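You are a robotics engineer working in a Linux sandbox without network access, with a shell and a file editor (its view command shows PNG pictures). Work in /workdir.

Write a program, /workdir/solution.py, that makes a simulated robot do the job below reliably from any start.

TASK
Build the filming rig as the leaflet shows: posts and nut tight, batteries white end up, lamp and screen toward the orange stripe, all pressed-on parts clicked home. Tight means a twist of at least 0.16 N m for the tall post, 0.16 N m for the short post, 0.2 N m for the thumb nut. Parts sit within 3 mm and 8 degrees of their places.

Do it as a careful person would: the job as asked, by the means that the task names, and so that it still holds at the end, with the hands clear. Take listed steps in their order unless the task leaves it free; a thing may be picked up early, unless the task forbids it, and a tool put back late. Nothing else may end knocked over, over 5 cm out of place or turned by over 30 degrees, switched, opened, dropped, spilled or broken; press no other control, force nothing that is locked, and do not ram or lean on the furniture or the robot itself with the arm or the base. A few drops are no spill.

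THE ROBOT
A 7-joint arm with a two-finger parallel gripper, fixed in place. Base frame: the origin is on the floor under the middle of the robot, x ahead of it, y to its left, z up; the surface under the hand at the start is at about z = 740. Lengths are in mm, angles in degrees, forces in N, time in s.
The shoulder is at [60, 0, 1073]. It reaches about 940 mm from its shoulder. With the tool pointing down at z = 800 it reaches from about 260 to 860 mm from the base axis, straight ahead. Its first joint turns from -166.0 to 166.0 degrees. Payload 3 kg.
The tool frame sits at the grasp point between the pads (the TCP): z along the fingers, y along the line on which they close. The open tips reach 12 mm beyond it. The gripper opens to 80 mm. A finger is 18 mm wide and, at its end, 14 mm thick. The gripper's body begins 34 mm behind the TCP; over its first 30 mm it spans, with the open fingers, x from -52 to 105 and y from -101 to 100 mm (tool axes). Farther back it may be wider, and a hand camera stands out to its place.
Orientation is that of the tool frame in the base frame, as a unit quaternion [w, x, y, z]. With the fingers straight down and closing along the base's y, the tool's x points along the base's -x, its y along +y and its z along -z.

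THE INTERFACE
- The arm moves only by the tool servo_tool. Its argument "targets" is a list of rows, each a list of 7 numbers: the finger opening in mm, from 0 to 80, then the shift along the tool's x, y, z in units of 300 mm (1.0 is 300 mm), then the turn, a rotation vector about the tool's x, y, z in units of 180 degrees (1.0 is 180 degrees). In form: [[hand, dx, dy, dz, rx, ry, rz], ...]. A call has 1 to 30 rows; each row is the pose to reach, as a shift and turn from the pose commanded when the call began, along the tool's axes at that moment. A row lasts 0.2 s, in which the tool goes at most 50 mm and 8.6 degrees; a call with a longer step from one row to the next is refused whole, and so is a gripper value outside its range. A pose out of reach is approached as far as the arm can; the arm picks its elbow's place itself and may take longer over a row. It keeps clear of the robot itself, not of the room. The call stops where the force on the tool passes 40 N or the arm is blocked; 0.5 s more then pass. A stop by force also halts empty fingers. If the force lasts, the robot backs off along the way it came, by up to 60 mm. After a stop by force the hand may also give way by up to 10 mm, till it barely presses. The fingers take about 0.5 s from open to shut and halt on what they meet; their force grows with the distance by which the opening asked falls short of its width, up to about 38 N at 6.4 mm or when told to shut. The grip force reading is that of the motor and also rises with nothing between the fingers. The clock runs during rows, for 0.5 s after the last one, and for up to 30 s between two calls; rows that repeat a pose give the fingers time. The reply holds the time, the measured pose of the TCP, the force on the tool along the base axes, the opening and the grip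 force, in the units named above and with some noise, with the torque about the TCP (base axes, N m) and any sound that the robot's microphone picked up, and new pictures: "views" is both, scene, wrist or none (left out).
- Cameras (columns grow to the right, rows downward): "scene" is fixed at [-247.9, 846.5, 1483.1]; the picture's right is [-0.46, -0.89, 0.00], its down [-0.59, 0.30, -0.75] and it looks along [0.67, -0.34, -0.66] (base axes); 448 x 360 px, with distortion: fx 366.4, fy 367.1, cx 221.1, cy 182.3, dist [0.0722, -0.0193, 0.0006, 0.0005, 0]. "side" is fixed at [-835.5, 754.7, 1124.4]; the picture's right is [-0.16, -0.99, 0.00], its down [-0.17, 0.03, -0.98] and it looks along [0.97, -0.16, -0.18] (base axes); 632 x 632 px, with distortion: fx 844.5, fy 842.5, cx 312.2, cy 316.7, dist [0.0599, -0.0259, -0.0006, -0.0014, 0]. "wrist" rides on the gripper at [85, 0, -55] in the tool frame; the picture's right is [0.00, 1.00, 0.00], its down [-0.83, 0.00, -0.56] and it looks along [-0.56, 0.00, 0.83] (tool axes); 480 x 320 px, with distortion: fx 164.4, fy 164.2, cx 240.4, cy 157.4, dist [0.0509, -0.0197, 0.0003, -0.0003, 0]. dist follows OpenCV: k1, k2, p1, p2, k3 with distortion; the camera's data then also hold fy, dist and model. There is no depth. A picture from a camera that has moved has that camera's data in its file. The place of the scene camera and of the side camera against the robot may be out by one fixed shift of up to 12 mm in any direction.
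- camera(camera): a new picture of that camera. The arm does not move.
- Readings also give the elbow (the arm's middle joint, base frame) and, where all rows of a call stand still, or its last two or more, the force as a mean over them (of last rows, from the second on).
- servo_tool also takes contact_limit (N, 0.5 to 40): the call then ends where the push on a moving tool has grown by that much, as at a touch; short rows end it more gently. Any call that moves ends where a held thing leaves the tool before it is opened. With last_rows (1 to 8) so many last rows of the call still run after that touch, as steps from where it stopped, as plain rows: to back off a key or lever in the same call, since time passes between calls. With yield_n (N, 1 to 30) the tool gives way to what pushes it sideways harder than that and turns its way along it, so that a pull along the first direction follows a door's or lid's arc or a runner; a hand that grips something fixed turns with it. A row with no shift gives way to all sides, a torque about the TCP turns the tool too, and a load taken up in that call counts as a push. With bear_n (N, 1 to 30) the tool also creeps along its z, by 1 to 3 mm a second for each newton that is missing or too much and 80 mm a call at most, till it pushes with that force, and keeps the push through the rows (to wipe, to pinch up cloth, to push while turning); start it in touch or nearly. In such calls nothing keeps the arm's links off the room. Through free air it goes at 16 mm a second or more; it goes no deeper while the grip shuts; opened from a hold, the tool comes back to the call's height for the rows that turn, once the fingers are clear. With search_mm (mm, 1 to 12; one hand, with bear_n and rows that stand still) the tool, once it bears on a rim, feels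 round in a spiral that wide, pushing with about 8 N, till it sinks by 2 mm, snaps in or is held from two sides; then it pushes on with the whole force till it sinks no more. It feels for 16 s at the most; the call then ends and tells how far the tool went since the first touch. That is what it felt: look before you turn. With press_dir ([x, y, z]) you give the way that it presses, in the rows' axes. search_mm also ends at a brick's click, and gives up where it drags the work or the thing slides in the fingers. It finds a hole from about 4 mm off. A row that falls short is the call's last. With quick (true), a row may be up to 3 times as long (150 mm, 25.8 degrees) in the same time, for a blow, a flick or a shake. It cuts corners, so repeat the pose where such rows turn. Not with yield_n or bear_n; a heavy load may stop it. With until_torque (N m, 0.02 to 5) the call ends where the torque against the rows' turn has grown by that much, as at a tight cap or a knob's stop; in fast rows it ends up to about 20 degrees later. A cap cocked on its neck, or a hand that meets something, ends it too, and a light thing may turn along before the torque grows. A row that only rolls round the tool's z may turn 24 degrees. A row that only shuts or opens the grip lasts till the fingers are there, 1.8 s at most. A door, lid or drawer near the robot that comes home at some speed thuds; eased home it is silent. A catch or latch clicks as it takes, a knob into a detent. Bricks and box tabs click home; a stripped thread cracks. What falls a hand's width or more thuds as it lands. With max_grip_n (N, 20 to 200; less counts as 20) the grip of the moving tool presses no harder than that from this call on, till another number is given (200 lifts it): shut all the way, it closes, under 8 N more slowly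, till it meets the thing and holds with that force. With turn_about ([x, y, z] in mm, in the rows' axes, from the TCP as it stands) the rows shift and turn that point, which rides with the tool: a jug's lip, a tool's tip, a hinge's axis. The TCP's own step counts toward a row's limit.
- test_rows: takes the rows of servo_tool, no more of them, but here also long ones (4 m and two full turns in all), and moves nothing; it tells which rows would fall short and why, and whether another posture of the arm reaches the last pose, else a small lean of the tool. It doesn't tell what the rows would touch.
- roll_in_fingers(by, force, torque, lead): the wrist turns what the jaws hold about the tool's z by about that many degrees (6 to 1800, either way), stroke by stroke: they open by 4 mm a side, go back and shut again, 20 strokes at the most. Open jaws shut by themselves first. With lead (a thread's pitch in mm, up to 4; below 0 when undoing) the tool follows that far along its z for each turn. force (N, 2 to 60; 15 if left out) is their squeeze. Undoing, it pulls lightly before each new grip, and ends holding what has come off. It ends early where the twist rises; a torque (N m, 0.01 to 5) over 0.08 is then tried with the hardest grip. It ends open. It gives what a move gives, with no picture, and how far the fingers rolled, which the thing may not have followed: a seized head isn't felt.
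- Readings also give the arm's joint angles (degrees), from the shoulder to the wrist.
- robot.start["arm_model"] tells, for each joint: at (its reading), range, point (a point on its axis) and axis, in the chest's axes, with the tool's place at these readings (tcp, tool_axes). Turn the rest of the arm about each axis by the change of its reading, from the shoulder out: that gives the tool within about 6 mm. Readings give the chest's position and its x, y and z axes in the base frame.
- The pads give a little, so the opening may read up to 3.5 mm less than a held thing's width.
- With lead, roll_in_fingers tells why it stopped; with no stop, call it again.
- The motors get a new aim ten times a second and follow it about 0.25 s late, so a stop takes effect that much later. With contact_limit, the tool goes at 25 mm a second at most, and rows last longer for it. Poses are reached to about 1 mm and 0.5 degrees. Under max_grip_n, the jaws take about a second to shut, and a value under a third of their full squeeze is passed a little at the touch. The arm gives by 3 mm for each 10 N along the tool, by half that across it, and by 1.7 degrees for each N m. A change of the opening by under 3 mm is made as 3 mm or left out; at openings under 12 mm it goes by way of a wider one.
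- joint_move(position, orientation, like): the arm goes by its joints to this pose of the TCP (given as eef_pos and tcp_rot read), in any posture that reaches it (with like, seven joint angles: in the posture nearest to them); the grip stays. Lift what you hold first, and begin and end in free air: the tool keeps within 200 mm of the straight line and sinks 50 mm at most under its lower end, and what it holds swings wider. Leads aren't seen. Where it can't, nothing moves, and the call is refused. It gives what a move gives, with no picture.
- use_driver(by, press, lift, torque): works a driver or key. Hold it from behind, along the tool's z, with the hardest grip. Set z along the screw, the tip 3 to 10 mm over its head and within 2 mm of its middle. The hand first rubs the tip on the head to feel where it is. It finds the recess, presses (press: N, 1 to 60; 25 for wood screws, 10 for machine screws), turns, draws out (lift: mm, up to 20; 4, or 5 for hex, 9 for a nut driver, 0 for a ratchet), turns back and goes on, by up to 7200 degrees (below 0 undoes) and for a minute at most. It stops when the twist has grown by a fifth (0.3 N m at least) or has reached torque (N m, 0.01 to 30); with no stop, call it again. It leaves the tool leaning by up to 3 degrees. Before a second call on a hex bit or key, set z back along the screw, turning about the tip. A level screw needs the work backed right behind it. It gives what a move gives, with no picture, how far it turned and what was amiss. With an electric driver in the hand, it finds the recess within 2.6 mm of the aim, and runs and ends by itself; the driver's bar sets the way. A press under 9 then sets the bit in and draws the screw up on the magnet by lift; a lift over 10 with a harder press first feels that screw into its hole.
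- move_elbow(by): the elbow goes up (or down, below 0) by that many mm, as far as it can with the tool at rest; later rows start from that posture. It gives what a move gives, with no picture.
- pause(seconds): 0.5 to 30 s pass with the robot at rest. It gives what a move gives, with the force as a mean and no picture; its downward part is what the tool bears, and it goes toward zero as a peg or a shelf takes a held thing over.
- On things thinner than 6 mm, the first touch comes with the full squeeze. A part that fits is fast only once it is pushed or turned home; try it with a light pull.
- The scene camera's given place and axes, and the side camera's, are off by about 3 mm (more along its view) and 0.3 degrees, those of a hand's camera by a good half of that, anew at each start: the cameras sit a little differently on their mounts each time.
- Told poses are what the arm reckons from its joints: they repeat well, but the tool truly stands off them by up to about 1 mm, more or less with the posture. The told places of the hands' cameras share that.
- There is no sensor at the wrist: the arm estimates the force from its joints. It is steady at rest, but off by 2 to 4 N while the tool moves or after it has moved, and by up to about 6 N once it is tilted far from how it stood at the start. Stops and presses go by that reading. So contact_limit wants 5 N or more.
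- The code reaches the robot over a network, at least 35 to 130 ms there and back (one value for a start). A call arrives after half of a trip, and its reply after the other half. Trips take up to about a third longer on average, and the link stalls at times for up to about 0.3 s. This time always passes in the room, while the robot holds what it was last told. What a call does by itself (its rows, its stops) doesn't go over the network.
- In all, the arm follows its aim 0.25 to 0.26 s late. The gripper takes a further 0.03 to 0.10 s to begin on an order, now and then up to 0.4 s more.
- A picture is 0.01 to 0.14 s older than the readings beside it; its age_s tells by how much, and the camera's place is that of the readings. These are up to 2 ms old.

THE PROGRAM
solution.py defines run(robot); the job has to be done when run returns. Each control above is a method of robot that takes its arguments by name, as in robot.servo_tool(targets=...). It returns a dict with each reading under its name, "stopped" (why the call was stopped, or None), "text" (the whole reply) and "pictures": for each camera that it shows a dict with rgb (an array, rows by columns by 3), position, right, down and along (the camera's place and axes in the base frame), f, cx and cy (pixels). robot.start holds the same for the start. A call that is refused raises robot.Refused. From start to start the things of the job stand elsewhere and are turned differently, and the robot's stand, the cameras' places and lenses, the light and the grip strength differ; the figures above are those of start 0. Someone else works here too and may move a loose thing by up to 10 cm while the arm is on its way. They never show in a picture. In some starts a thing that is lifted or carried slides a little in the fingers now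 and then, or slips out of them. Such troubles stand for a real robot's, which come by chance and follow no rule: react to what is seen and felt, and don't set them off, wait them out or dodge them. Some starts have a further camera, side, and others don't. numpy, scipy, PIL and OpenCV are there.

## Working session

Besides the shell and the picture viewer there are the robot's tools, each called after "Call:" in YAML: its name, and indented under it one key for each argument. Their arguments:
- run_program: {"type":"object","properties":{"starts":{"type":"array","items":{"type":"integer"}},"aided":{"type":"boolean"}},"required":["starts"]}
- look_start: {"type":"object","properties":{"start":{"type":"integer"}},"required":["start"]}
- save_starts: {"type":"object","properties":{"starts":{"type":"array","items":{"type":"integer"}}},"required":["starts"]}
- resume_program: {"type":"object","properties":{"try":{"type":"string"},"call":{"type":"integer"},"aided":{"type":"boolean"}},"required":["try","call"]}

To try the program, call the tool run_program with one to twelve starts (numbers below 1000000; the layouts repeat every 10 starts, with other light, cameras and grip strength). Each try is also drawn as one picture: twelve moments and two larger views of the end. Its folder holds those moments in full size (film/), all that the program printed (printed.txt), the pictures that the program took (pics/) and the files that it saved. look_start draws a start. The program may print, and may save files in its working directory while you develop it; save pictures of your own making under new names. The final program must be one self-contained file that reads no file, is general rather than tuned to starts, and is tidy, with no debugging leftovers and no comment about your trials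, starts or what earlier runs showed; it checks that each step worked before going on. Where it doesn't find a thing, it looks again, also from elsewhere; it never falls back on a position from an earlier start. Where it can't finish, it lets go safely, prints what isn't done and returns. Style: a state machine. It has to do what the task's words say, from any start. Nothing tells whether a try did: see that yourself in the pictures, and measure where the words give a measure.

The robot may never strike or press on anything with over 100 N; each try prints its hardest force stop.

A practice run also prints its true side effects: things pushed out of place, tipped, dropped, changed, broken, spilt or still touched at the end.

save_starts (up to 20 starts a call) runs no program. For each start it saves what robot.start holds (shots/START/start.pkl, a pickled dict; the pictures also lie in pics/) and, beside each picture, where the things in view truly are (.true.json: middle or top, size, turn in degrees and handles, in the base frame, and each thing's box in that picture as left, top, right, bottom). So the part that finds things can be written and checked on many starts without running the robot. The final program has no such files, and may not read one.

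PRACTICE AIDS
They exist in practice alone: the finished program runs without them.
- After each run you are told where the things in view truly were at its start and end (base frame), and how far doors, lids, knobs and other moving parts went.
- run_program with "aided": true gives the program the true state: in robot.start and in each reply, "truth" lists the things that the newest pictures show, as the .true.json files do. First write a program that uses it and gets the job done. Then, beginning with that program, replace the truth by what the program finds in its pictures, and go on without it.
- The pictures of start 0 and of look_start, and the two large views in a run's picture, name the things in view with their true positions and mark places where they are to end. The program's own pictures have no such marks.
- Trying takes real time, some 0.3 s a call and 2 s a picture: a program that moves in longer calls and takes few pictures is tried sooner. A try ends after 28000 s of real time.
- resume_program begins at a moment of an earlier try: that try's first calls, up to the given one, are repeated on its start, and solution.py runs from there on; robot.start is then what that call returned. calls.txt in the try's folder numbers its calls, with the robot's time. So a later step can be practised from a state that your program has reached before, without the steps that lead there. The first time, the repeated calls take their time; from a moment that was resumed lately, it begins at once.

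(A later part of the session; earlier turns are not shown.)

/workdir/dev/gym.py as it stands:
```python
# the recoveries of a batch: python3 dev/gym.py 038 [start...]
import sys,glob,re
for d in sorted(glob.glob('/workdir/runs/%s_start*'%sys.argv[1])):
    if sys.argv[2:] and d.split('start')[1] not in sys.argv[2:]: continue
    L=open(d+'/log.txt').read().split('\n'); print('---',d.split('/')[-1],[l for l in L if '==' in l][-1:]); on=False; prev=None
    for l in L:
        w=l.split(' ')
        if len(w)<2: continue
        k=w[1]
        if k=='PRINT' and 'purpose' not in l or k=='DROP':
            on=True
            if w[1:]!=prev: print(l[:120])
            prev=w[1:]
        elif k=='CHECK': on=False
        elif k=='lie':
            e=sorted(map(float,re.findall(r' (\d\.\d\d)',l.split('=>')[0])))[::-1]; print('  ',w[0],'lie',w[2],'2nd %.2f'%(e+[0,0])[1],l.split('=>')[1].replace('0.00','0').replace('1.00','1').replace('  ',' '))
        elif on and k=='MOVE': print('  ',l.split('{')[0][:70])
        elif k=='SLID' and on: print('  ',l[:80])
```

```bash
cd /workdir; python3 dev/gym.py 051 6320 6326 6322 6321 6329; cat dev/st.py
```

```text
--- 051_start6320 ['#549 == FINISH right battery real 915s sim 1519']
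#342 DROP holder row 1 foot 62 w 0.0
   #354 lie holder 2nd 0.65  0.81 up(0 -0 1) at(568 313 763) ERR(-0.2 1.3 1.0)
   #362 lie holder 2nd 0.50  0.71 up(0 -0 1) at(567 313 763) ERR(-0.5 1.2 1.0)
   #362 MOVE MOUNT holder (0, 0, 32) lean 0 
#372 PRINT holder, carry: the arm was stopped on its way: stopped in row 7: the held thing left the tool; the commanded 
   #384 lie holder 2nd 0.58  0.72 up(0 -0 1) at(589 411 763) ERR(-0.4 0.8 1.0)
   #392 lie holder 2nd 0.51  0.67 up(0 -0 1) at(588 411 763) ERR(-0.6 0.8 1.0)
   #392 MOVE MOUNT holder (0, 0, 32) lean 22 
#464 DROP right battery row 6 foot 165 w 0.0
   #476 lie right 2nd 0.66  0.70 up(-0 1 -0) at(455 659 759) ERR(-0.2 1.2 0.6 t90/90)
   #484 lie right 2nd 0.58  0.63 up(-0 1 -0) at(455 659 759) ERR(-0.2 1.1 0.6 t90/90)
#484 PRINT right battery, plan: no way to go on was found
   #497 lie right 2nd 0.58  0.61 up(-0 1 -0) at(455 659 759) ERR(-0.1 1.2 0.6 t90/90)
   #510 lie right 2nd 0.56  0.60 up(-0 1 -0) at(455 659 759) ERR(-0.1 1.0 0.6 t90/90)
   #523 lie right 2nd 0.59  0.62 up(-0 1 -0) at(455 659 759) ERR(-0.0 1.2 0.6 t90/90)
   #536 lie right 2nd 0.59  0.62 up(-0 1 -0) at(455 659 759) ERR(-0.1 1.1 0.6 t90/90)
   #549 lie right 2nd 0.59  0.62 up(-0 1 -0) at(455 659 759) ERR(-0.1 1.0 0.6 t90/90)
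#549 PRINT Not done: right battery, filter, cover, phone, microphone, windscreen, clamp
--- 051_start6321 ['#312 == FINISH cradle real 612s sim 899']
#74 DROP tall post row 3 foot 43 w 0.0
   #83 lie tall 2nd 0.40  0.42 up(-0.02 0.99 0.15) at(387 720 760) ERR(0.7 -1.2 -0.3 t78/81)
   #91 lie tall 2nd 0.20  0.34 up(0.01 0.98 0.21) at(386 720 759) ERR(0.3 -0.9 -0.7 t78/78)
   #91 MOVE DRAG lamp (38.3, -32.5, 55) lean 30 
   #105 MOVE TURN tall post (0, 0, 45) lean 75 
   #134 lie tall 2nd 0.00  0.45 up(0 -0 1) at(138 478 776) ERR(1.0 -0.5 0.2)
   #134 MOVE MOUNT tall post (0, 0, 47) lean 22 
#247 DROP cradle row 5 foot 104 w 0.0
   #256 lie cradle 2nd 0.12  0.28 up(1 0 0) at(205 918 762) ERR(1.1 -14.4 -0.2 y-146.1 t90/90)
   #262 lie cradle 2nd 0.39  0.43 up(1 -0 0) at(205 929 762) ERR(0.6 -3.4 -0.2 y-145.8 t90/90)
#262 PRINT cradle, plan: no way to go on was found
   #272 lie cradle 2nd 0.53  0.53 up(1 -0 0) at(204 929 762) ERR(0.5 -2.9 -0.2 y-145.9 t90/90)
   #282 lie cradle 2nd 0.53  0.53 up(1 -0 0) at(205 929 762) ERR(0.8 -3.2 -0.2 y-145.9 t90/90)
   #292 lie cradle 2nd 0.55  0.55 up(1 -0 0) at(205 929 762) ERR(0.6 -2.8 -0.2 y-146.0 t90/90)
   #302 lie cradle 2nd 0.51  0.51 up(1 -0 0) at(205 929 762) ERR(0.7 -2.7 -0.2 y-146.0 t90/90)
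   #312 lie cradle 2nd 0.53  0.53 up(1 -0 0) at(205 929 762) ERR(0.5 -2.8 -0.2 y-145.9 t90/90)
#312 PRINT Not done: cradle, nut, lamp, holder, left battery, right battery, filter, cover, phone, microphone, windscree
--- 051_start6322 ['#1260 == FINISH left battery real 2048s sim 3437']
#58 DROP tall post row 2 foot 42 w 0.0
   #67 lie tall 2nd 0.20  0.55 up(0 -0 1) at(427 744 777) ERR(0.3 1.4 0.9)
   #73 lie tall 2nd 0.35  0.46 up(0 -0 1) at(427 745 777) ERR(0.1 1.5 0.9)
   #73 MOVE MOUNT tall post (0, 0, 47) lean 15 
#399 DROP left battery row 4 foot 158 w 0.0
   #410 lie left 2nd 0.13  0.53 up(0.08 -0.61 -0.79) at(572 394 763) ERR(-0.3 0.2 0.4 t139/142)
   #418 lie left 2nd 0.00  0.09 up(0 0 -1) at(568 391 765) ERR(-3.5 -2.9 2.0 t139/180)
   #426 lie left 2nd 0.00  0.05 up(0.04 -0.27 0.96) at(373 604 775) ERR(-199.3 210.2 12.3 t139/16)
   #432 lie left 2nd 0.00  0.03 up(0 0 1) at(769 534 765) ERR(141.0 151.9 -5.0)
   #440 lie left 2nd 0.00  0.11 up(0 0 -1) at(557 382 765) ERR(-14.8 -11.6 2.0 t139/180)
   #448 lie left 2nd 0.12  0.13 up(-0 0 -1) at(349 643 776) ERR(-223.3 248.5 13.2 t139/180)
   #454 lie left 2nd 0.00  0.10 up(0.06 0.27 -0.96) at(337 643 779) ERR(-234.8 249.4 15.9 t139/164)
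   #463 lie left 2nd 0.00  0.05 up(-0 1 0) at(580 376 747) ERR(8.2 -17.8 -15.5 t139/90)
   #472 lie left 2nd 0.00  0.01 up(0 0 1) at(299 177 765) ERR(-273.2 -216.6 2.0 t139/0)
   #480 lie left 2nd 0.00  0.06 up(0 0 -1) at(340 652 776) ERR(-231.5 257.6 13.2 t139/180)
   #484 lie left 2nd 0.00  0.04 up(0.01 0.92 -0.38) at(889 156 755) ERR(260.5 -226.2 -15.4 t0/112)
   #492 lie left 2nd 0.00  0.01 up(-0 -0 1) at(475 12 765) ERR(-97.2 -382.5 2.0 t139/0)
   #500 lie left 2nd 0.00  0.01 up(0 0 1) at(119 358 765) ERR(-452.8 -36.0 2.0 t139/0)
   #504 lie left 2nd 0.00  0 up(0 0 1) at(0 0 24) ERR(-572.0 -394.0 -738.5 t139/0)
#536 PRINT left battery, plan: not found: left battery
   #549 lie left 2nd 0.36  0.44 up(-0.07 -0.56 -0.83) at(571 394 763) ERR(-0.6 -0.0 0.1 t139/146)
   #557 lie left 2nd 0.00  0.09 up(-0.21 0.53 0.82) at(572 394 762) ERR(-0.4 0.4 -0.6 t139/35)
   #565 lie left 2nd 0.10  0.11 up(-0.04 0.35 -0.94) at(359 635 775) ERR(-213.0 240.6 11.8 t139/159)
   #571 lie left 2nd 0.00  0.03 up(-0.10 0.29 0.95) at(682 601 765) ERR(54.3 218.8 -5.2 t0/18)
   #580 lie left 2nd 0.68  0.68 up(0.17 0.59 -0.79) at(572 394 764) ERR(-0.2 0.1 1.0 t139/142)
   #588 lie left 2nd 0.00  0.09 up(0 0 -1) at(568 391 765) ERR(-3.8 -2.8 2.0 t139/180)
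   #596 lie left 2nd 0.48  0.48 up(0.31 0.55 -0.78) at(572 394 763) ERR(-0.4 0.4 0.3 t139/141)
   #604 lie left 2nd 0.00  0.09 up(0 0 -1) at(569 391 765) ERR(-3.5 -3.0 2.0 t139/180)
   #610 lie left 2nd 0.10  0.10 up(0.05 0.23 -0.97) at(347 639 775) ERR(-225.4 244.5 12.3 t139/166)
   #619 lie left 2nd 0.00  0.01 up(-0 -0 1) at(263 227 765) ERR(-309.0 -167.5 2.0 t139/0)
   #627 lie left 2nd 0.00  0.09 up(-0.02 0.98 0.20) at(345 633 752) ERR(-226.9 238.8 -10.6 t139/78)
   #631 lie left 2nd 0.00  0.03 up(0 1 -0) at(970 225 747) ERR(342.0 -156.9 -22.5 t0/90)
   #639 lie left 2nd 0.00  0.01 up(0.05 -0.06 1) at(661 181 765) ERR(32.9 -201.2 -4.7 t0/5)
   #647 lie left 2nd 0.00  0.01 up(0 1 -0) at(21 450 747) ERR(-551.0 56.0 -15.5 t139/90)
   #655 lie left 2nd 0.00  0.01 up(-0 0 1) at(308 168 765) ERR(-263.6 -226.2 2.0 t139/0)
   #661 lie left 2nd 0.00  0.05 up(0 1 -0) at(504 839 747) ERR(-68.0 444.9 -15.5 t139/90)
   #706 lie left 2nd 0.00  0.10 up(-0 0 -1) at(536 470 776) ERR(-36.0 76.1 13.2 t139/180)
   #714 lie left 2nd 0.13  0.15 up(0 1 -0) at(360 658 759) ERR(-212.2 264.4 -4.3 t139/90)
   #720 lie left 2nd 0.11  0.20 up(-0.01 -0.01 1) at(371 702 871) lamp ERR(-200.5 307.9 108.4 t139/1)
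   #731 lie left 2nd 0.61  0.62 up(0.24 -0.58 -0.78) at(572 394 764) ERR(-0.5 0.4 0.8 t139/141)
   #739 lie left 2nd 0.00  0.10 up(0 0 -1) at(568 391 765) ERR(-3.8 -2.7 2.0 t139/180)
   #747 lie left 2nd 0.00  0.11 up(0.18 -0.60 0.78) at(571 395 762) ERR(-0.8 0.5 -0.6 t139/39)
   #753 lie left 2nd 0.11  0.20 up(-0 1 0) at(499 832 747) ERR(-73.3 437.6 -15.5 t139/90)
   #762 lie left 2nd 0.00  0.01 up(0.01 0.91 0.42) at(383 450 751) ERR(-189.1 55.9 -12.4 t139/65)
   #770 lie left 2nd 0.00  0.11 up(-0 0 -1) at(348 645 776) ERR(-223.7 250.7 13.2 t139/180)
   #775 lie left 2nd 0.00  0.03 up(-0 1 -0) at(1012 270 747) ERR(384.1 -111.9 -22.5 t0/90)
   #783 lie left 2nd 0.00  0 up(0 1 0) at(667 194 786) ERR(39.5 -188.5 16.0 t0/90)
   #791 lie left 2nd 0.00  0 up(0 -0 1) at(281 620 765) ERR(-291.3 226.2 2.0 t139/0)
   #800 lie left 2nd 0.00  0.01 up(-0 0 1) at(340 140 765) ERR(-232.5 -254.2 2.0 t139/0)
   #806 lie left 2nd 0.00  0.06 up(0 1 -0) at(485 828 747) ERR(-86.6 433.6 -15.5 t139/90)
   #851 lie left 2nd 0.10  0.11 up(0 0 -1) at(536 470 776) ERR(-36.0 76.4 13.2 t139/180)
   #859 lie left 2nd 0.11  0.11 up(0 -0 -1) at(348 646 776) ERR(-223.5 251.9 13.2 t139/180)
   #863 lie left 2nd 0.00  0.06 up(-0 0 1) at(489 763 765) ERR(-82.5 369.4 2.0 t139/0)
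   #872 lie left 2nd 0.55  0.64 up(0.23 -0.59 -0.78) at(571 394 764) ERR(-0.7 0.4 0.7 t139/141)
   #880 lie left 2nd 0.00  0.11 up(0 0 -1) at(568 391 765) ERR(-3.7 -2.9 2.0 t139/180)
   #886 lie left 2nd 0.11  0.12 up(-0.04 0.28 0.96) at(549 451 774) ERR(-22.7 57.0 11.1 t139/17)
   #892 lie left 2nd 0.00  0.07 up(0.09 -0.32 -0.94) at(339 647 774) ERR(-232.9 253.4 11.3 t139/161)
   #900 lie left 2nd 0.00  0 up(-0 0 1) at(206 274 765) ERR(-366.2 -120.5 2.0 t139/0)
   #906 lie left 2nd 0.00  0.01 up(-0 -0 1) at(947 277 765) ERR(318.7 -105.3 -5.0)
   #914 lie left 2nd 0.00  0.01 up(-0 -0 1) at(584 344 765) ERR(11.5 -49.7 2.0 t139/0)
   #922 lie left 2nd 0.00  0.04 up(-0.03 -0.21 0.98) at(143 707 767) ERR(-429.3 313.2 3.8 t139/12)
   #931 lie left 2nd 0.00  0.01 up(-0 0 1) at(313 165 765) ERR(-258.9 -229.2 2.0 t139/0)
   #937 lie left 2nd 0.00  0.01 up(0 -0 1) at(486 900 765) ERR(-86.5 505.9 2.0 t139/0)
   #982 lie left 2nd 0.00  0.09 up(0.01 0.88 0.48) at(546 463 760) ERR(-25.6 68.9 -3.3 t139/61)
   #990 lie left 2nd 0.00  0.10 up(0 0.91 -0.41) at(349 642 767) ERR(-222.9 248.1 3.6 t139/114)
   #996 lie left 2nd 0.00  0.05 up(-0 0.41 0.91) at(669 618 764) ERR(40.7 236.0 -6.3 t0/24)
   #1004 lie left 2nd 0.11  0.16 up(0 0 -1) at(561 385 765) ERR(-11.2 -9.1 2.0 t139/180)
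   #1012 lie left 2nd 0.00  0.11 up(0 0 -1) at(568 391 765) ERR(-3.6 -2.6 2.0 t139/180)
   #1020 lie left 2nd 0.52  0.53 up(-0.31 -0.54 -0.78) at(571 394 763) ERR(-0.7 0.4 0.1 t139/142)
   #1028 lie left 2nd 0.00  0.10 up(0 0 -1) at(568 391 765) ERR(-3.7 -2.8 2.0 t139/180)
   #1032 lie left 2nd 0.13  0.13 up(-0.03 0.34 -0.94) at(356 649 779) ERR(-216.3 254.8 16.5 t139/160)
   #1041 lie left 2nd 0.00  0.01 up(0 0 1) at(195 281 765) ERR(-376.8 -113.4 2.0 t139/0)
   #1049 lie left 2nd 0.00  0.03 up(0.07 -0.02 1) at(313 661 762) ERR(-259.3 267.0 -0.8 t139/4)
   #1056 lie left 2nd 0.00  0.01 up(0 1 0) at(711 439 824) ERR(83.0 57.2 54.0 t0/90)
   #1064 lie left 2nd 0.00  0 up(-0 1 0) at(644 207 786) ERR(16.1 -174.5 16.0 t0/90)
   #1072 lie left 2nd 0.00  0.01 up(-0 -0 1) at(137 703 765) ERR(-435.5 309.1 2.0 t139/0)
   #1080 lie left 2nd 0.00  0.02 up(0 -0 -1) at(243 217 765) ERR(-328.8 -177.0 2.0 t139/180)
   #1086 lie left 2nd 0.00  0 up(0 0 1) at(0 0 24) ERR(-572.0 -394.0 -738.5 t139/0)
   #1131 lie left 2nd 0.00  0.09 up(-0.05 0.16 0.98) at(433 615 778) ERR(-139.2 221.4 14.7 t139/10)
   #1139 lie left 2nd 0.13  0.14 up(0.02 0.29 -0.96) at(353 637 777) ERR(-219.4 242.5 14.2 t139/163)
   #1145 lie left 2nd 0.11  0.11 up(-0.07 -0.27 -0.96) at(341 642 775) ERR(-231.2 248.2 11.8 t139/164)
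   #1151 lie left 2nd 0.00  0.05 up(0.05 -0.43 0.90) at(667 622 763) ERR(38.9 240.1 -7.2 t0/26)
   #1155 lie left 2nd 0.15  0.17 up(0 1 -0) at(359 657 759) ERR(-213.2 263.0 -4.3 t139/90)
   #1161 lie left 2nd 0.11  0.26 up(-0.01 -0.03 1) at(372 703 872) lamp ERR(-199.6 309.2 109.4 t139/2)
   #1169 lie left 2nd 0.00  0.08 up(-0 1 -0) at(554 402 747) ERR(-18.1 7.9 -15.5 t139/90)
   #1177 lie left 2nd 0.00  0.14 up(0 0 -1) at(568 392 765) ERR(-4.3 -1.5 2.0 t139/180)
   #1185 lie left 2nd 0.00  0.06 up(-0.09 -0.26 0.96) at(573 396 766) ERR(0.7 2.2 2.9 t139/16)
   #1193 lie left 2nd 0.00  0.07 up(0.08 0.26 -0.96) at(341 657 774) ERR(-231.4 263.1 11.1 t139/164)
   #1201 lie left 2nd 0.00  0.01 up(-0 1 -0) at(162 311 747) ERR(-410.3 -83.2 -15.5 t139/90)
   #1208 lie left 2nd 0.00  0.03 up(-0.02 -0.25 -0.97) at(734 417 844) ERR(106.1 34.8 74.4 t0/165)
   #1216 lie left 2nd 0.00  0.01 up(0 1 -0) at(661 208 791) ERR(33.4 -174.5 21.0 t0/90)
   #1226 lie left 2nd 0.00  0 up(0 0 1) at(0 0 24) ERR(-572.0 -394.0 -738.5 t139/0)
#1260 PRINT Not done: left battery, right battery, filter, cover, phone, microphone, windscreen, clamp
--- 051_start6326 ['#621 == FINISH right battery real 1056s sim 1756']
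#74 DROP tall post row 4 foot 44 w 0.0
   #86 lie tall 2nd 0.24  0.26 up(-0.01 0.98 0.20) at(404 710 758) ERR(0.5 1.1 -2.8 t77/78)
   #94 lie tall 2nd 0.14  0.24 up(-0 0.98 0.21) at(403 710 759) ERR(0.1 0.9 -2.2 t77/78)
   #94 MOVE TURN tall post (0, 0, 36.4) lean 90 
   #118 lie tall 2nd 0.19  0.25 up(0 1 -0) at(66 541 751) ERR(-0.8 -0.5 -1.9 t90/90)
   #118 MOVE TURN tall post (0, 0, 30) lean 60 
   #145 lie tall 2nd 0.00  0.35 up(0 -0 1) at(76 521 774) ERR(-0.7 0.2 -1.6)
   #145 MOVE MOUNT tall post (0, 0, 47) lean 0 
#523 DROP right battery row 6 foot 162 w 0.0
   #535 lie right 2nd 0.12  0.12 up(-0.02 1 -0.10) at(598 500 755) ERR(-15.2 3.3 -2.6 t90/96)
   #541 lie right 2nd 0.00  0.08 up(0 1 0) at(618 510 756) ERR(4.7 12.6 -1.8 t90/90)
   #549 lie right 2nd 0.00  0.04 up(0.06 -0.24 -0.97) at(402 642 775) ERR(-27.8 -57.8 -97.8 t0/166)
   #557 lie right 2nd 0.00  0.02 up(0.19 -0.25 0.95) at(351 555 761) ERR(-79.3 -144.6 -112.4 t0/18)
   #565 lie right 2nd 0.38  0.40 up(-0 1 -0) at(613 497 756) ERR(-0.4 0.3 -1.8 t90/90)
   #571 lie right 2nd 0.60  0.60 up(-0.03 1 0.02) at(613 497 756) ERR(-0.4 0.3 -2.4 t90/89)
#571 PRINT right battery, plan: no way to go on was found
   #581 lie right 2nd 0.59  0.59 up(-0.03 1 0.02) at(613 497 756) ERR(-0.3 0.1 -2.2 t90/89)
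   #591 lie right 2nd 0.58  0.61 up(0 1 0) at(613 497 756) ERR(-0.4 0.2 -1.8 t90/90)
   #601 lie right 2nd 0.60  0.60 up(-0 1 0.02) at(612 497 756) ERR(-0.6 -0.1 -2.1 t90/89)
   #611 lie right 2nd 0.58  0.60 up(0 1 0) at(613 497 756) ERR(-0.5 0.2 -1.8 t90/90)
   #621 lie right 2nd 0.60  0.60 up(-0.02 1 0.01) at(613 497 756) ERR(-0.5 0.1 -2.0 t90/90)
#621 PRINT Not done: right battery, filter, cover, phone, microphone, windscreen, clamp
--- 051_start6329 ['#298 == FINISH tall post real 583s sim 769']
#73 DROP tall post row 0 foot 43 w 0.0
   #82 lie tall 2nd 0.30  0.31 up(0 1 0) at(384 750 753) ERR(-0.6 1.9 -1.6 t86/90)
   #88 lie tall 2nd 0.21  0.22 up(-0 1 0) at(383 751 753) ERR(-1.6 2.6 -1.6 t86/90)
   #88 MOVE NUDGE tall post (0, 0, 0) lean 92 
   #108 lie tall 2nd 0.00  0.09 up(-0 1 -0) at(344 739 753) ERR(-39.8 -18.8 0.4 t90/90)
   #116 lie tall 2nd 0.20  0.23 up(-0 1 -0) at(384 758 753) ERR(-0.4 0.1 0.4 t90/90)
   #122 lie tall 2nd 0.19  0.20 up(-0 1 -0) at(383 758 753) ERR(-1.1 0.1 0.4 t90/90)
   #131 lie tall 2nd 0.00  0.06 up(0.09 0.19 -0.98) at(154 810 791) ERR(-229.9 51.8 38.3 t90/168)
   #137 lie tall 2nd 0.35  0.44 up(-0 1 -0) at(379 759 753) ERR(-4.7 1.4 0.4 t90/90)
   #143 lie tall 2nd 0.19  0.22 up(0 1 -0) at(383 758 753) ERR(-1.0 0.0 0.4 t90/90)
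   #143 MOVE NUDGE tall post (0, 0, 0) lean 93 
   #161 lie tall 2nd 0.21  0.21 up(-0 1 -0) at(309 746 753) ERR(-0.8 0.2 0.4 t91/90)
   #169 lie tall 2nd 0.25  0.28 up(0 1 0) at(307 747 753) ERR(-3.5 0.9 0.4 t91/90)
   #169 MOVE TURN tall post (0, 0, 45) lean 60 
   #175 MOVE TURN tall post (0, 0, 45) lean 60 
   #182 MOVE TURN tall post (0, 0, 45) lean 60 
   #189 MOVE TURN tall post (0, 0, 45) lean 60 
   #196 MOVE TURN tall post (0, 0, 45) lean 60 
   #203 MOVE TURN tall post (0, 0, 45) lean 60 
   #210 MOVE TURN tall post (0, 0, 45) lean 60 
   #217 MOVE TURN tall post (0, 0, 45) lean 60 
#224 PRINT tall post, plan: no way to go on was found
   #238 lie tall 2nd 0.24  0.24 up(0 1 -0) at(309 746 753) ERR(-0.6 0.1 0.4 t91/90)
   #252 lie tall 2nd 0.27  0.30 up(-0 1 -0) at(307 747 753) ERR(-3.4 0.8 0.4 t91/90)
   #268 lie tall 2nd 0.24  0.24 up(-0 1 -0) at(309 746 753) ERR(-0.7 -0.1 0.4 t91/90)
   #282 lie tall 2nd 0.24  0.28 up(-0 1 -0) at(305 747 753) ERR(-4.9 1.4 0.4 t91/90)
   #298 lie tall 2nd 0.25  0.25 up(-0 1 -0) at(309 746 753) ERR(-0.6 -0.1 0.4 t91/90)
#298 PRINT Not done: tall post, short post, cradle, nut, lamp, holder, left battery, right battery, filter, cover, phone
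# loads a snapshot for offline planning: exec(open('dev/st.py').read()); arm,b,pl,pi,F=state(run,call)
__n=__name__; __name__='x'; exec(open('/workdir/dev/ov.py').read()); exec(open('/workdir/dev/hooks.py').read()); __name__=__n
def log(*a): print(*a)
def state(run,c):
    S=snap('runs/'+run,c+1); b=Bench(S['bench']['shoulder']); vars(b).update(S['bench']); arm=Arm.__new__(Arm); vars(arm).update(S['arm'])
    pl=Planner(arm,b); vars(pl).update(S['planner']); pi=Pilot(arm,b); pi.load=S['pilot']['load']; F=Finder.__new__(Finder); vars(F).update(S['finder'],arm=arm,bench=b,pilot=pi)
    return arm,b,pl,pi,F
def view(run,c,F=None):
    S,r,v,P=load('runs/'+run,c); DEV['truth']=r.get('truth',[]); return v
def costs(c): return {k:round(float(v),1) for k,v in c.items() if v>.5}
```

```bash
cd /workdir; cat src/b_parts.py; cat src/f_bench.py
```

```text
# ---------------------------------------------------------------- the parts
# A part's frame lies at the middle of its foot; its front (stripe, screen, lip) faces -y.

UP, UNDER, FRONT = (0, 0, 1), (0, 0, -1), (0, -1, 0)
PLATE_TOP = 11.2
BOSS, LAMP_STUD, MIC_STUD = (0, -21.5), (-135, 10.5), (135, 10.5)

SCREEN = [box(x, (-4.1, -4.1), z, colour, FRONT) for x, z, colour in (  # the panels of the picture that it shows
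    (139, (3, 67.5), "any"), ((50.3, 69.5), (3, 67.5), "any"), ((-20.3, 11.7), (22, 52), "any"),
    ((22, 36.7), (19, 46), "any"), ((-69.5, -20.3), (3, 29), "paper"))]
BATTERY = Shape(rod(14, (0, 36), "green"), rod(14, (36, 49), "white"), spacing=2)
SHAPES = {
    "plate": Shape(box(329.2, (-52.6, 59.8), (3, PLATE_TOP)), box(329, (-59.8, -52.6), (3, PLATE_TOP), "orange"),
                   rod(6.3, (PLATE_TOP, 23.4), "steel", LAMP_STUD), rod(6.3, (PLATE_TOP, 23.4), "steel", MIC_STUD),
                   box(12, (-27.5, -15.5), (PLATE_TOP, 21.7), "steel"), rod(6.3, (21.7, 33), "steel", BOSS)),
    "leaflet": Shape(box(423, (0, 3), (0, 305), "paper"), spacing=8),
    "block": Shape(box(170, 130, (0, 23.8), "wood"), box(168, 4, (23.8, 23.8), "any", UP),
                   box(168, (43.3, 52.7), (23.8, 23.8), "any", UP), rod(15.2, (23.8, 23.8), "any", (-60, -45), UP),
                   rod(15.2, (23.8, 23.8), "any", (-10, -45), UP)),
    "lamp": Shape(box(83.7, (-15.9, 24), (0, 75.2)), box(69.6, (-23.6, -15.9), (0, 6)),
                  box((34.8, 41.85), (-23.6, -15.9), (0, 71)), box((-41.85, -34.8), (-23.6, -15.9), (0, 71)),
                  box(69.4, (-15.9, -15.9), (8.8, 71), "white", FRONT), rod(12.5, (0, 0), at=(0, 4.3), facing=UNDER),
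                  rod(15.2, (75.2, 75.2), at=(16, 8), facing=UP), rod(15.2, (75.2, 75.2), at=(-16, 8), facing=UP)),
    "cradle": Shape(box(44, (-35.4, 36), (0, 12.2)), box(44, (28.7, 36), (12.2, 83.8)),
                    box(43.6, (15, 19), (12.2, 23.2), "orange"), rod(5.8, (83.8, 95.3), "steel", (0, 32.3)),
                    box(13.4, (-25.7, -12.3), (12.2, 12.2), facing=UP)),
    "nut": Shape(rod(24.7, (0, 17.2), "gold"), rod(23, (17.2, 18.2), "gold"), rod(6.5, (0, 0), "any", facing=UNDER),
                 spacing=2),
    "short post": Shape(rod(26.2, (0, 31.5), "red"), rod(24.4, (31.5, 34.8), "red"), rod(11.8, (34.8, 47.8), "any"),
                        spacing=2),
    "holder": Shape(rod(31.8, (0, 45.1), "white"), rod(23.3, (45.1, 45.1), "any", facing=UP), spacing=2),
    "cover": Shape(box(59.5, 23.4, (0, 18.4), "any"), box(59.5, 23.4, (18.4, 19), "grey"),
                   box(51, 18.2, (0, 0), facing=UNDER), spacing=2),
    "windscreen": Shape(rod(38, (0, 38.5)), rod(27, (38.5, 43.5)), spacing=2),
    "clamp": Shape(box(35.7, 27.8, (8.3, 22.2)), box(35.6, (-13.8, -9.3), (0, 8.3), "orange"),
                   box(35.7, (9.8, 13.9), (0, 8.3)), rod(7.4, (22.2, 22.2), at=(0, 5.1), facing=UP), spacing=2),
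    "tall post": Shape(rod(26.2, (0, 56.5), "any"), rod(24.4, (56.5, 59.8), "steel"), rod(11.8, (59.8, 72.8), "steel"),
                       spacing=2),
    "left battery": BATTERY,
    "right battery": BATTERY,
    "filter": Shape(box(76, 3.2, (0, 68), "amber"), box(25.5, 3.2, (68, 73.4), "amber"),
                    box(25.5, 12, (73.4, 88), "amber")),
    "phone": Shape(box(146, 8.2, (0, 70.5), "teal"), *SCREEN),
    "microphone": Shape(rod(19.8, (0, 72), "any"), rod(16, (72, 94)), rod(10, (94, 98.2)), spacing=2),
}
ROUND = {name for name, shape in SHAPES.items() if shape.round.all()}
LEANING = pose((0, 0, 4), turn(X, -30))  # how the leaflet stands
IN_BLOCK = {"left battery": upright(-60, -45, 6), "right battery": upright(-10, -45, 6),
            "microphone": upright(50, -45, 6), "filter": upright(0, 0, 6), "phone": upright(0, 48, 6)}
IN_SLOTS = ("filter", "phone")  # these can slide along their slots in the block
REVERSIBLE = ("filter", "cover")  # these fit either way round
LOOSE = [name for name in SHAPES if name not in IN_BLOCK]  # what stands on the table at first
TUMBLES = {"cradle": ((0, 128.5, 270), (90, 270)), "filter": ((0, 86.5, 180, 273.5), (90, 270)),
           "phone": ((0, 90, 180, 270), (270,))}  # the turns about x and y, where they are not those of a box


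def rests(name):
    """The poses in which a part can lie on a table at height 0, upright first."""
    about_x, about_y = ((0, 90, 180), ()) if name in ROUND else TUMBLES.get(name, ((0, 90, 180, 270), (90, 270)))
    return [SHAPES[name].laid(turn(axis, angle)) for axis, angles in ((X, about_x), (Y, about_y)) for angle in angles]


def leanings(name, rest):
    """The poses in which a part lies about like this, but with one side up on something low."""
    return [SHAPES[name].laid(turn(axis, tilt) @ rest[:3, :3])
            for axis in ((X,) if name in ROUND else (X, Y)) for tilt in (-15, 15)]


@dataclass(frozen=True)
class Grip:
    """Where the pads go, the width between them, and the axis along which they close (None: any level one)."""
    point: tuple
    width: float
    across: str = None
    force: float = 200
    squash: float = 3.5
    clearance: float = 13

    @property
    def opening(self):
        return min(self.width + self.clearance, 80)

    def fits(self, width):
        return self.width - self.squash < width < self.width + 2.5

    def grasps(self, leans):
        """Poses of the tool in the part's frame."""
        headings = {None: range(0, 360, 15), "x": (90, 270), "y": (0, 180), "z": (0, 180)}[self.across]
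        frame = pose(self.point, turn(X, 90 * (self.across == "z")))
        return [frame @ tool_at((0, 0, 0), heading, lean) for heading in headings for lean in leans]


def grips_at(width, across=None, x=(0,), y=(0,), z=(0,), **softness):
    return [Grip(point, width, across, **softness) for point in itertools.product(x, y, z)]


@dataclass(frozen=True)
class Step:
    """How a part joins its base. Heights count from its seat: it meets the base at entry and sinks freely to rest."""
    base: str
    seat: tuple
    joint: str
    entry: float
    rest: float
    grips: tuple
    shy: float = 0  # keeps the part this far in front of its base on the way down to the entry
    pecks: tuple = ()  # where to try a part that would jam if it were rubbed round to find its way in


BATTERY_GRIPS = (Grip((0, 0, 49), 14),)
STEPS = {  # in the leaflet's order
    "tall post": Step("plate", (*LAMP_STUD, PLATE_TOP), "screw", 12.2, 4, (Grip((0, 0, 47), 25.6),)),
    "short post": Step("plate", (*MIC_STUD, PLATE_TOP), "screw", 12.2, 4, (Grip((0, 0, 23), 25.6),)),
    "cradle": Step("plate", (0, -2.5, PLATE_TOP), "slot", 22, 0,
                   (Grip((0, 32.3, 72), 44, "x"), Grip((0, 32.3, 73), 7.3, "y"))),
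    "nut": Step("plate", (*BOSS, 23.3), "screw", 9.8, 6, (Grip((0, 0, 15.5), 24.7), Grip((0, 0, 17.5), 24.7))),
    "lamp": Step("tall post", (0, -4.3, 59.5), "snap", 13.5, 3, (Grip((0, 4.3, 56), 39.9, "y"),)),
    "holder": Step("short post", (0, 0, 34.5), "snap", 13, 6, (Grip((0, 0, 32), 31.8),)),
    "left battery": Step("lamp", (-16, 8, 37), "slot", 38, 3.5, BATTERY_GRIPS),
    "right battery": Step("lamp", (16, 8, 37), "slot", 38, 3.5, BATTERY_GRIPS),
    "filter": Step("lamp", (0, -17.6, 6), "slot", 63, 0, (Grip((0, 0, 84), 25.5, "x"), Grip((0, 0, 84), 12, "y")),
                   shy=2.5, pecks=((0, 1), (1, 0.6), (-1, 0.6), (2, 0.6), (-2, 0.6), (0, 2))),
    "cover": Step("lamp", (0, 8, 75.3), "snap", 11, 2, (Grip((0, 0, 15), 59.5, "x"), Grip((0, 0, 17.5), 59.5, "x"),
                                                        Grip((0, 0, 17.5), 23.4, "y"))),
    "phone": Step("cradle", (0, 24, 12), "slot", 11.5, 0, (Grip((-37, 0, 59), 8.2, "y"), Grip((37, 0, 59), 8.2, "y")),
                  shy=4, pecks=((0, 1), (0, 2), (0, -1))),
    "microphone": Step("holder", (0, 0, 19), "slot", 26, 0, (Grip((0, 0, 86), 16),)),
    "windscreen": Step("microphone", (0, 0, 72), "snap", 26, 2, (Grip((0, 0, 29), 38, force=20, squash=18),)),
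    "clamp": Step("cradle", (0, 27.1, 76.3), "snap", 11, 3,
                  (Grip((0, 0, 17), 27.8, "y"), Grip((0, 3.5, 21), 35.7, "x"))),
}
STUD_GRIPS = {"tall post": Grip((*LAMP_STUD, 28), 6.3), "short post": Grip((*MIC_STUD, 28), 6.3)}
NEAR_GRIPS = {"lamp": [Grip((x, -32.5, z), 7, "x") for x in (-38.3, 38.3) for z in (40, 55)],
              "cradle": [Grip((0, y, 18), 44, "x") for y in (0, -22)]}  # to draw a part by that is too far to lift
PUSH_GRIPS = [Grip((x, -82, 19), width, "x") for x, width in ((0, 67), (20, 50), (-20, 50))]
FINGERTIPS = Grip((0, 0, 0), 0, clearance=0)
TURNING_GRIPS = {  # to take a fallen part by, from any side
    "tall post": grips_at(25.6, z=(15, 30, 45)) + grips_at(72.8, "z", z=(36.4,)),
    "short post": grips_at(25.6, z=(8, 16, 24)) + grips_at(47.8, "z", z=(23.9,)),
    "cradle": (grips_at(44, "x", y=(32.3,), z=(10, 45, 72)) + grips_at(44, "x", y=(-25, 0), z=(6,))
               + grips_at(7.3, "y", x=(-12, 12), y=(32.3,), z=(55, 72))
               + grips_at(12.2, "z", x=(-14, 14), y=(-26,), z=(6.1,))),
    "nut": grips_at(24.7, z=(5, 9, 13)) + grips_at(18.2, "z", z=(9.1,)),
    "lamp": (grips_at(47.6, "y", x=(-38, 38), y=(0.2,), z=(14, 38, 61))
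             + grips_at(75.2, "z", x=(-30, 0, 30), y=(-6, 4, 14), z=(37.6,))),
    "holder": grips_at(31.8, z=(10, 22, 35)) + grips_at(45.1, "z", z=(22.5,)),
    "left battery": grips_at(14, z=(5, 15, 25, 35, 44)) + grips_at(49, "z", z=(24.5,)),
    "right battery": grips_at(14, z=(5, 15, 25, 35, 44)) + grips_at(49, "z", z=(24.5,)),
    "filter": (grips_at(25.5, "x", z=(81, 85)) + grips_at(12, "y", z=(81,))
               + grips_at(3.2, "y", x=(-29, 29), z=(9, 34, 59), squash=2.8)),
    "cover": (grips_at(59.5, "x", y=(-6, 0, 6), z=(5, 13)) + grips_at(23.4, "y", x=(-20, 0, 20), z=(5, 13))
              + grips_at(19, "z", x=(-22, 22), z=(9.5,))),
    "phone": (grips_at(8.2, "y", x=(-58, -37, 37, 58), z=(12, 59))
              + grips_at(70.5, "z", x=(0, 20), y=(-6, 6), z=(35.25,))),
    "microphone": grips_at(19.8, z=(15, 45, 62)) + grips_at(16, z=(85,)),
    "windscreen": grips_at(38, z=(10, 20, 30), force=20, squash=18),
    "clamp": grips_at(35.7, "x", y=(-8, 0, 8), z=(12, 18)) + grips_at(27.8, "y", x=(-11, 0, 11), z=(6, 16)),
}


# ---------------------------------------------------------------- what is known of the bench

NEAR = 25.0  # gaps wider than this do not matter


@lru_cache(None)
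def hand_shape(opening):
    """The fingers, the gripper's body, the camera and the wrist, in the tool's frame."""
    half = opening / 2
    fingers = [box(width, sorted((side * half, side * (half + thickness))), height) for side in (1, -1)
               for width, thickness, height in ((18, 14, (-8, 12)), (20, 19, (-22, -8)), (21, 25, (-34, -22)))]
    body = box(42, 204, (-70, -34)), box(64, 204, (-110, -70)), box((-53, -20), 34, (-84, -44))
    camera = box((77, 109), 28, (-86, -48)), box((20, 56), 12, (-106, -79)), box((56, 78), 12, (-94, -70))
    wrist = rod(90, (-265, -108)), box((0, 72), (-72, 0), (-148, -108))
    return Shape(*fingers, *body, *camera, *wrist, spacing=200)


WRIST = Shape(box(125, 125, (-65, 100)), spacing=200)  # the room that the joints above the hand take up


def lowest(shape, place):
    return (shape.corners @ place[2, :3]).min() + place[2, 3]


def gap_between(shape, places, other, other_place):
    """The narrowest gap between a shape at these places and another one, as far as it is under NEAR."""
    between = np.linalg.inv(places) @ other_place
    middles = between[:, :3, :3] @ other.middle + between[:, :3, 3]
    between = between[shape.gap(middles) < other.radius + NEAR]
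    gap = NEAR
    for solid, points, poses in ((other, shape.tips, np.linalg.inv(between)), (shape, other.cloud, between)):
        x, y, z = inside = np.hstack(poses[:, :3, :3] @ points.T + poses[:, :3, 3:]) if len(poses) else np.zeros((3, 0))
        low, high = solid.low - gap, solid.high + gap
        near = (x > low[0]) & (x < high[0]) & (y > low[1]) & (y < high[1]) & (z > low[2]) & (z < high[2])
        gap = solid.gap(inside.T[near]).min(initial=gap)
    return gap


def depth_in(sides, points):
    """How far each point lies inside a convex outline, seen from above."""
    return -(points[:, :2] @ sides[:, :2].T + sides[:, 2]).max(1)


class Bench:
    """The table, the room round it, and the places of the things."""
    CELL, SPAN = 6, 200

    def __init__(self, shoulder):
        self.shoulder = shoulder
        self.table = TABLE_HEIGHT
        self.places = {}
        self.bases = dict.fromkeys(IN_BLOCK, "block")  # what each thing sits in or on, if not the table
        self.missing = {name: {name: np.eye(4)} for name in LOOSE}  # each with the poses of all that it carries
        self.missing["block"].update(IN_BLOCK)
        self.last_seen = {}  # for the missing parts that may have fallen
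        self.bare = np.zeros((2 * self.SPAN, 2 * self.SPAN), np.uint8)  # the cells at which table has been seen
        self.cells = (np.indices((*self.bare.shape, 1)).reshape(3, -1).T - (self.SPAN, self.SPAN, 0)) * self.CELL
        self.rim = self.walls = None  # the outlines of the table and of the room

    def note(self, view):
        """Marks where the picture shows bare table. The room is taken to hold that and the way to the shoulder."""
        bare = view.table_share(self.cells + Z * self.table).reshape(self.bare.shape) > 0.7
        self.bare |= cv2.morphologyEx(bare.astype(np.uint8), cv2.MORPH_OPEN, np.ones((3, 3)))
        count, labels, sizes, _ = cv2.connectedComponentsWithStats(self.bare)
        if count > 1:
            table = self.cells[labels.ravel() == 1 + sizes[1:, cv2.CC_STAT_AREA].argmax(), :2]
            corners = cv2.convexHull(np.float32(table))[:, 0]
            self.rim, self.walls = (ConvexHull(points).equations for points in (corners, [*corners, self.shoulder[:2]]))

    def is_bare(self, points):
        x, y = np.clip(np.rint(points[:, :2] / self.CELL).astype(int) + self.SPAN, 0, 2 * self.SPAN - 1).T
        return self.bare[x, y] > 0

    def is_open(self, points):
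        """Which points lie over the part of the table that the job can be on: not behind the leaflet or far off."""
        inside = (depth_in(self.rim, points) > 12) & (np.abs(np.hypot(*(points - self.shoulder)[:, :2].T) - 620) < 380)
        if "leaflet" in self.places:
            x, y, _ = apply(inverse(self.places["leaflet"]), points).T
            inside &= (y < 0) | (np.abs(x) > SHAPES["leaflet"].high[0] + 12)
        return inside

    def surface(self, points):
        """The points, moved up or down onto the table or onto what stands there."""
        sky = points.mean(0) + 1e5 * Z
        rays = np.c_[points[:, :2], np.full(len(points), self.table)] - sky
        shares = [shape.hits(apply(inverse(place), sky), rays @ place[:3, :3]).min(1)
                  for shape, place in self.others(["leaflet"])]
        return sky + rays * np.min([np.ones(len(points)), *shares], axis=0)[:, None]

    def hides(self, eye, point, ignore=()):
        """Whether anything stands between an eye and a point."""
        return any(shape.hides(apply(inverse(place), eye), apply(inverse(place), [point]))[0]
                   for shape, place in self.others(ignore))

    def stands(self, name):
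        """Whether a thing stands upright on the table or sits in its base."""
        place = self.places[name]
        return tilt_of(place) < 45 if name in self.bases else tilt_of(place) < 1 and place[2, 3] < self.table + 3

    def is_loose(self, name):
        """Whether a thing is a part that is not in or on any other."""
        return name in STEPS and name not in self.bases

    def group(self, name):
        """The thing and all that it carries."""
        return [name, *(member for rider, base in self.bases.items() if base == name for member in self.group(rider))]

    def root(self, name):
        """The thing on the table that carries this one."""
        return self.root(self.bases[name]) if name in self.bases else name

    def things(self, names):
        return [(SHAPES[name], self.places[name]) for name in names]

    def others(self, names=()):
        return self.things(name for name in self.places if name not in names)

    def put(self, name, place, base=None):
        self.forget(name)
        self.places[name] = place
        if base:
            self.bases[name] = base

    def forget(self, name):
        self.places.pop(name, None)
        self.bases.pop(name, None)

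    def lose(self, name):
        """Notes that a thing, with all that it carries, has been moved to an unknown place."""
        back = inverse(self.places[name])
        self.missing[name] = {member: back @ self.places.pop(member) for member in self.group(name)}

    def mislay(self, name, spot):
        """Notes that a part lies in some unknown way near a spot."""
        self.forget(name)
        self.last_seen[name] = spot
        self.missing[name] = {name: np.eye(4)}

    def regain(self, name, place):
        self.last_seen.pop(name, None)
        self.places.update({member: place @ inside for member, inside in self.missing.pop(name).items()})

    def move(self, name, motion):
        for member in self.group(name):
            self.places[member] = motion @ self.places[member]

    def seat(self, name):
        return self.places[STEPS[name].base] @ pose(STEPS[name].seat)

    def seats(self, name):
        """The seat, and the seat turned round if the part fits either way."""
        return [self.seat(name) @ upright(yaw=yaw) for yaw in ((0, 180) if name in REVERSIBLE else (0,))]

    def holders(self, name):
        """The places in which other things can hold a part, each with that thing."""
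        homes = {STEPS[name].base: pose(STEPS[name].seat), **({"block": IN_BLOCK[name]} if name in IN_BLOCK else {})}
        return [(base, self.places[base] @ home) for base, home in homes.items() if base in self.places]

    def gaps(self, shape, places, ignore=()):
        """The narrowest gap that a shape at these places leaves to each thing near it, and to the walls."""
        gaps = {"wall": min(depth_in(self.walls, apply(place, shape.corners)).min() for place in places)}
        middles = np.array([apply(place, shape.middle) for place in places])
        for name, own_place in self.places.items():
            apart = np.linalg.norm(middles - apply(own_place, SHAPES[name].middle), axis=1).min()
            if name not in ignore and apart < shape.radius + SHAPES[name].radius + NEAR:
                gaps[name] = gap_between(shape, places, SHAPES[name], own_place)
        return gaps

    def touches(self, name, place, gap):
        return min(self.gaps(SHAPES[name], [place]).values()) < gap

    def hand_gaps(self, tools, opening, ignore=()):
        hand = hand_shape(round(opening))
        return {**self.gaps(hand, tools, ignore), "table": min(lowest(hand, tool) for tool in tools) - self.table}


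# ---------------------------------------------------------------- moving about

CAMERA = np.array([85.0, 0, -55])  # the hand camera's place in the tool's frame
SIGHT = np.array([-0.5, 0, 0.866])  # a line of sight from it that passes clear of the fingers


class Pilot:
    """Takes the hand, and what it holds, from place to place over the things on the bench."""
    MARGIN = 16

    def __init__(self, arm, bench):
        self.arm, self.bench = arm, bench
        self.load = None  # the name of the held part and its pose in the tool's frame

    def clearance(self, tools, opening):
        """The narrowest gap that the hand and its load leave to anything at these poses."""
        gaps = self.bench.hand_gaps(tools, opening)
        gaps["wall"] += self.MARGIN
        if self.load:
            name, held = self.load
            places = [tool @ held for tool in tools]
            gaps["load"] = min(self.bench.gaps(SHAPES[name], places).values())
            gaps["table"] = min(gaps["table"], *(lowest(SHAPES[name], place) - self.bench.table for place in places))
        wrists = [pose(self.arm.wrist(tool)) for tool in tools]
        gaps["wrist"] = min(self.bench.gaps(WRIST, wrists).values()) + self.MARGIN
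        return min(gaps.values())

    def route(self, goal, opening):
        """Straight up, across at the lowest clear height, and straight down; None if no height is clear."""
        arm, start = self.arm, self.arm.aim
        for height in np.arange(min(start[2, 3], goal[2, 3]), self.bench.table + 420, 15):
            first, last = (arm.within_reach(raised(tool, max(height - tool[2, 3], 0))) for tool in (start, goal))
            across = [arm.within_reach(tool) for tool in arm.sweep(first, last)]
            if all(self.clearance([tool], opening) >= self.MARGIN for tool in (first, *across)):
                return [*line(start, first, 30), first, *across, last, *line(last, goal, 20)]
        return None

    def travel(self, goal, opening=None):
        route = self.route(goal, max(opening or 0, self.arm.width))
        if not route:
            raise Trouble("no clear way was found")
        self.arm.fly(route, opening)

    def viewpoints(self, target, size, count, ignore=()):
        """Poses that show a thing of this size from different sides."""
        bearing, chosen = self.arm.bearing(target), {}
        options = itertools.product((0, 45, -45, 85, -85, 135, 180), (0, 18, 35), (1, 1.3, 1.7, 2.3))
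        for roll, lean, scale in sorted(options, key=lambda o: abs(o[0]) / 150 + o[1] / 40 + o[2]):
            tool = tool_at(target, bearing + roll, lean) @ pose(-CAMERA - SIGHT * scale * max(125, 1.2 * size))
            if (all(abs(roll - taken) > 40 for taken in chosen) and self.arm.spare_reach(tool) > 8
                    and not self.bench.hides(apply(tool, CAMERA), target, ignore)
                    and self.clearance([tool], 80) >= self.MARGIN):
                chosen[roll] = tool
                if len(chosen) == count:
                    break
        return sorted(chosen.values(), key=lambda tool: abs(self.arm.roll(tool) - self.arm.roll(self.arm.aim)))
```

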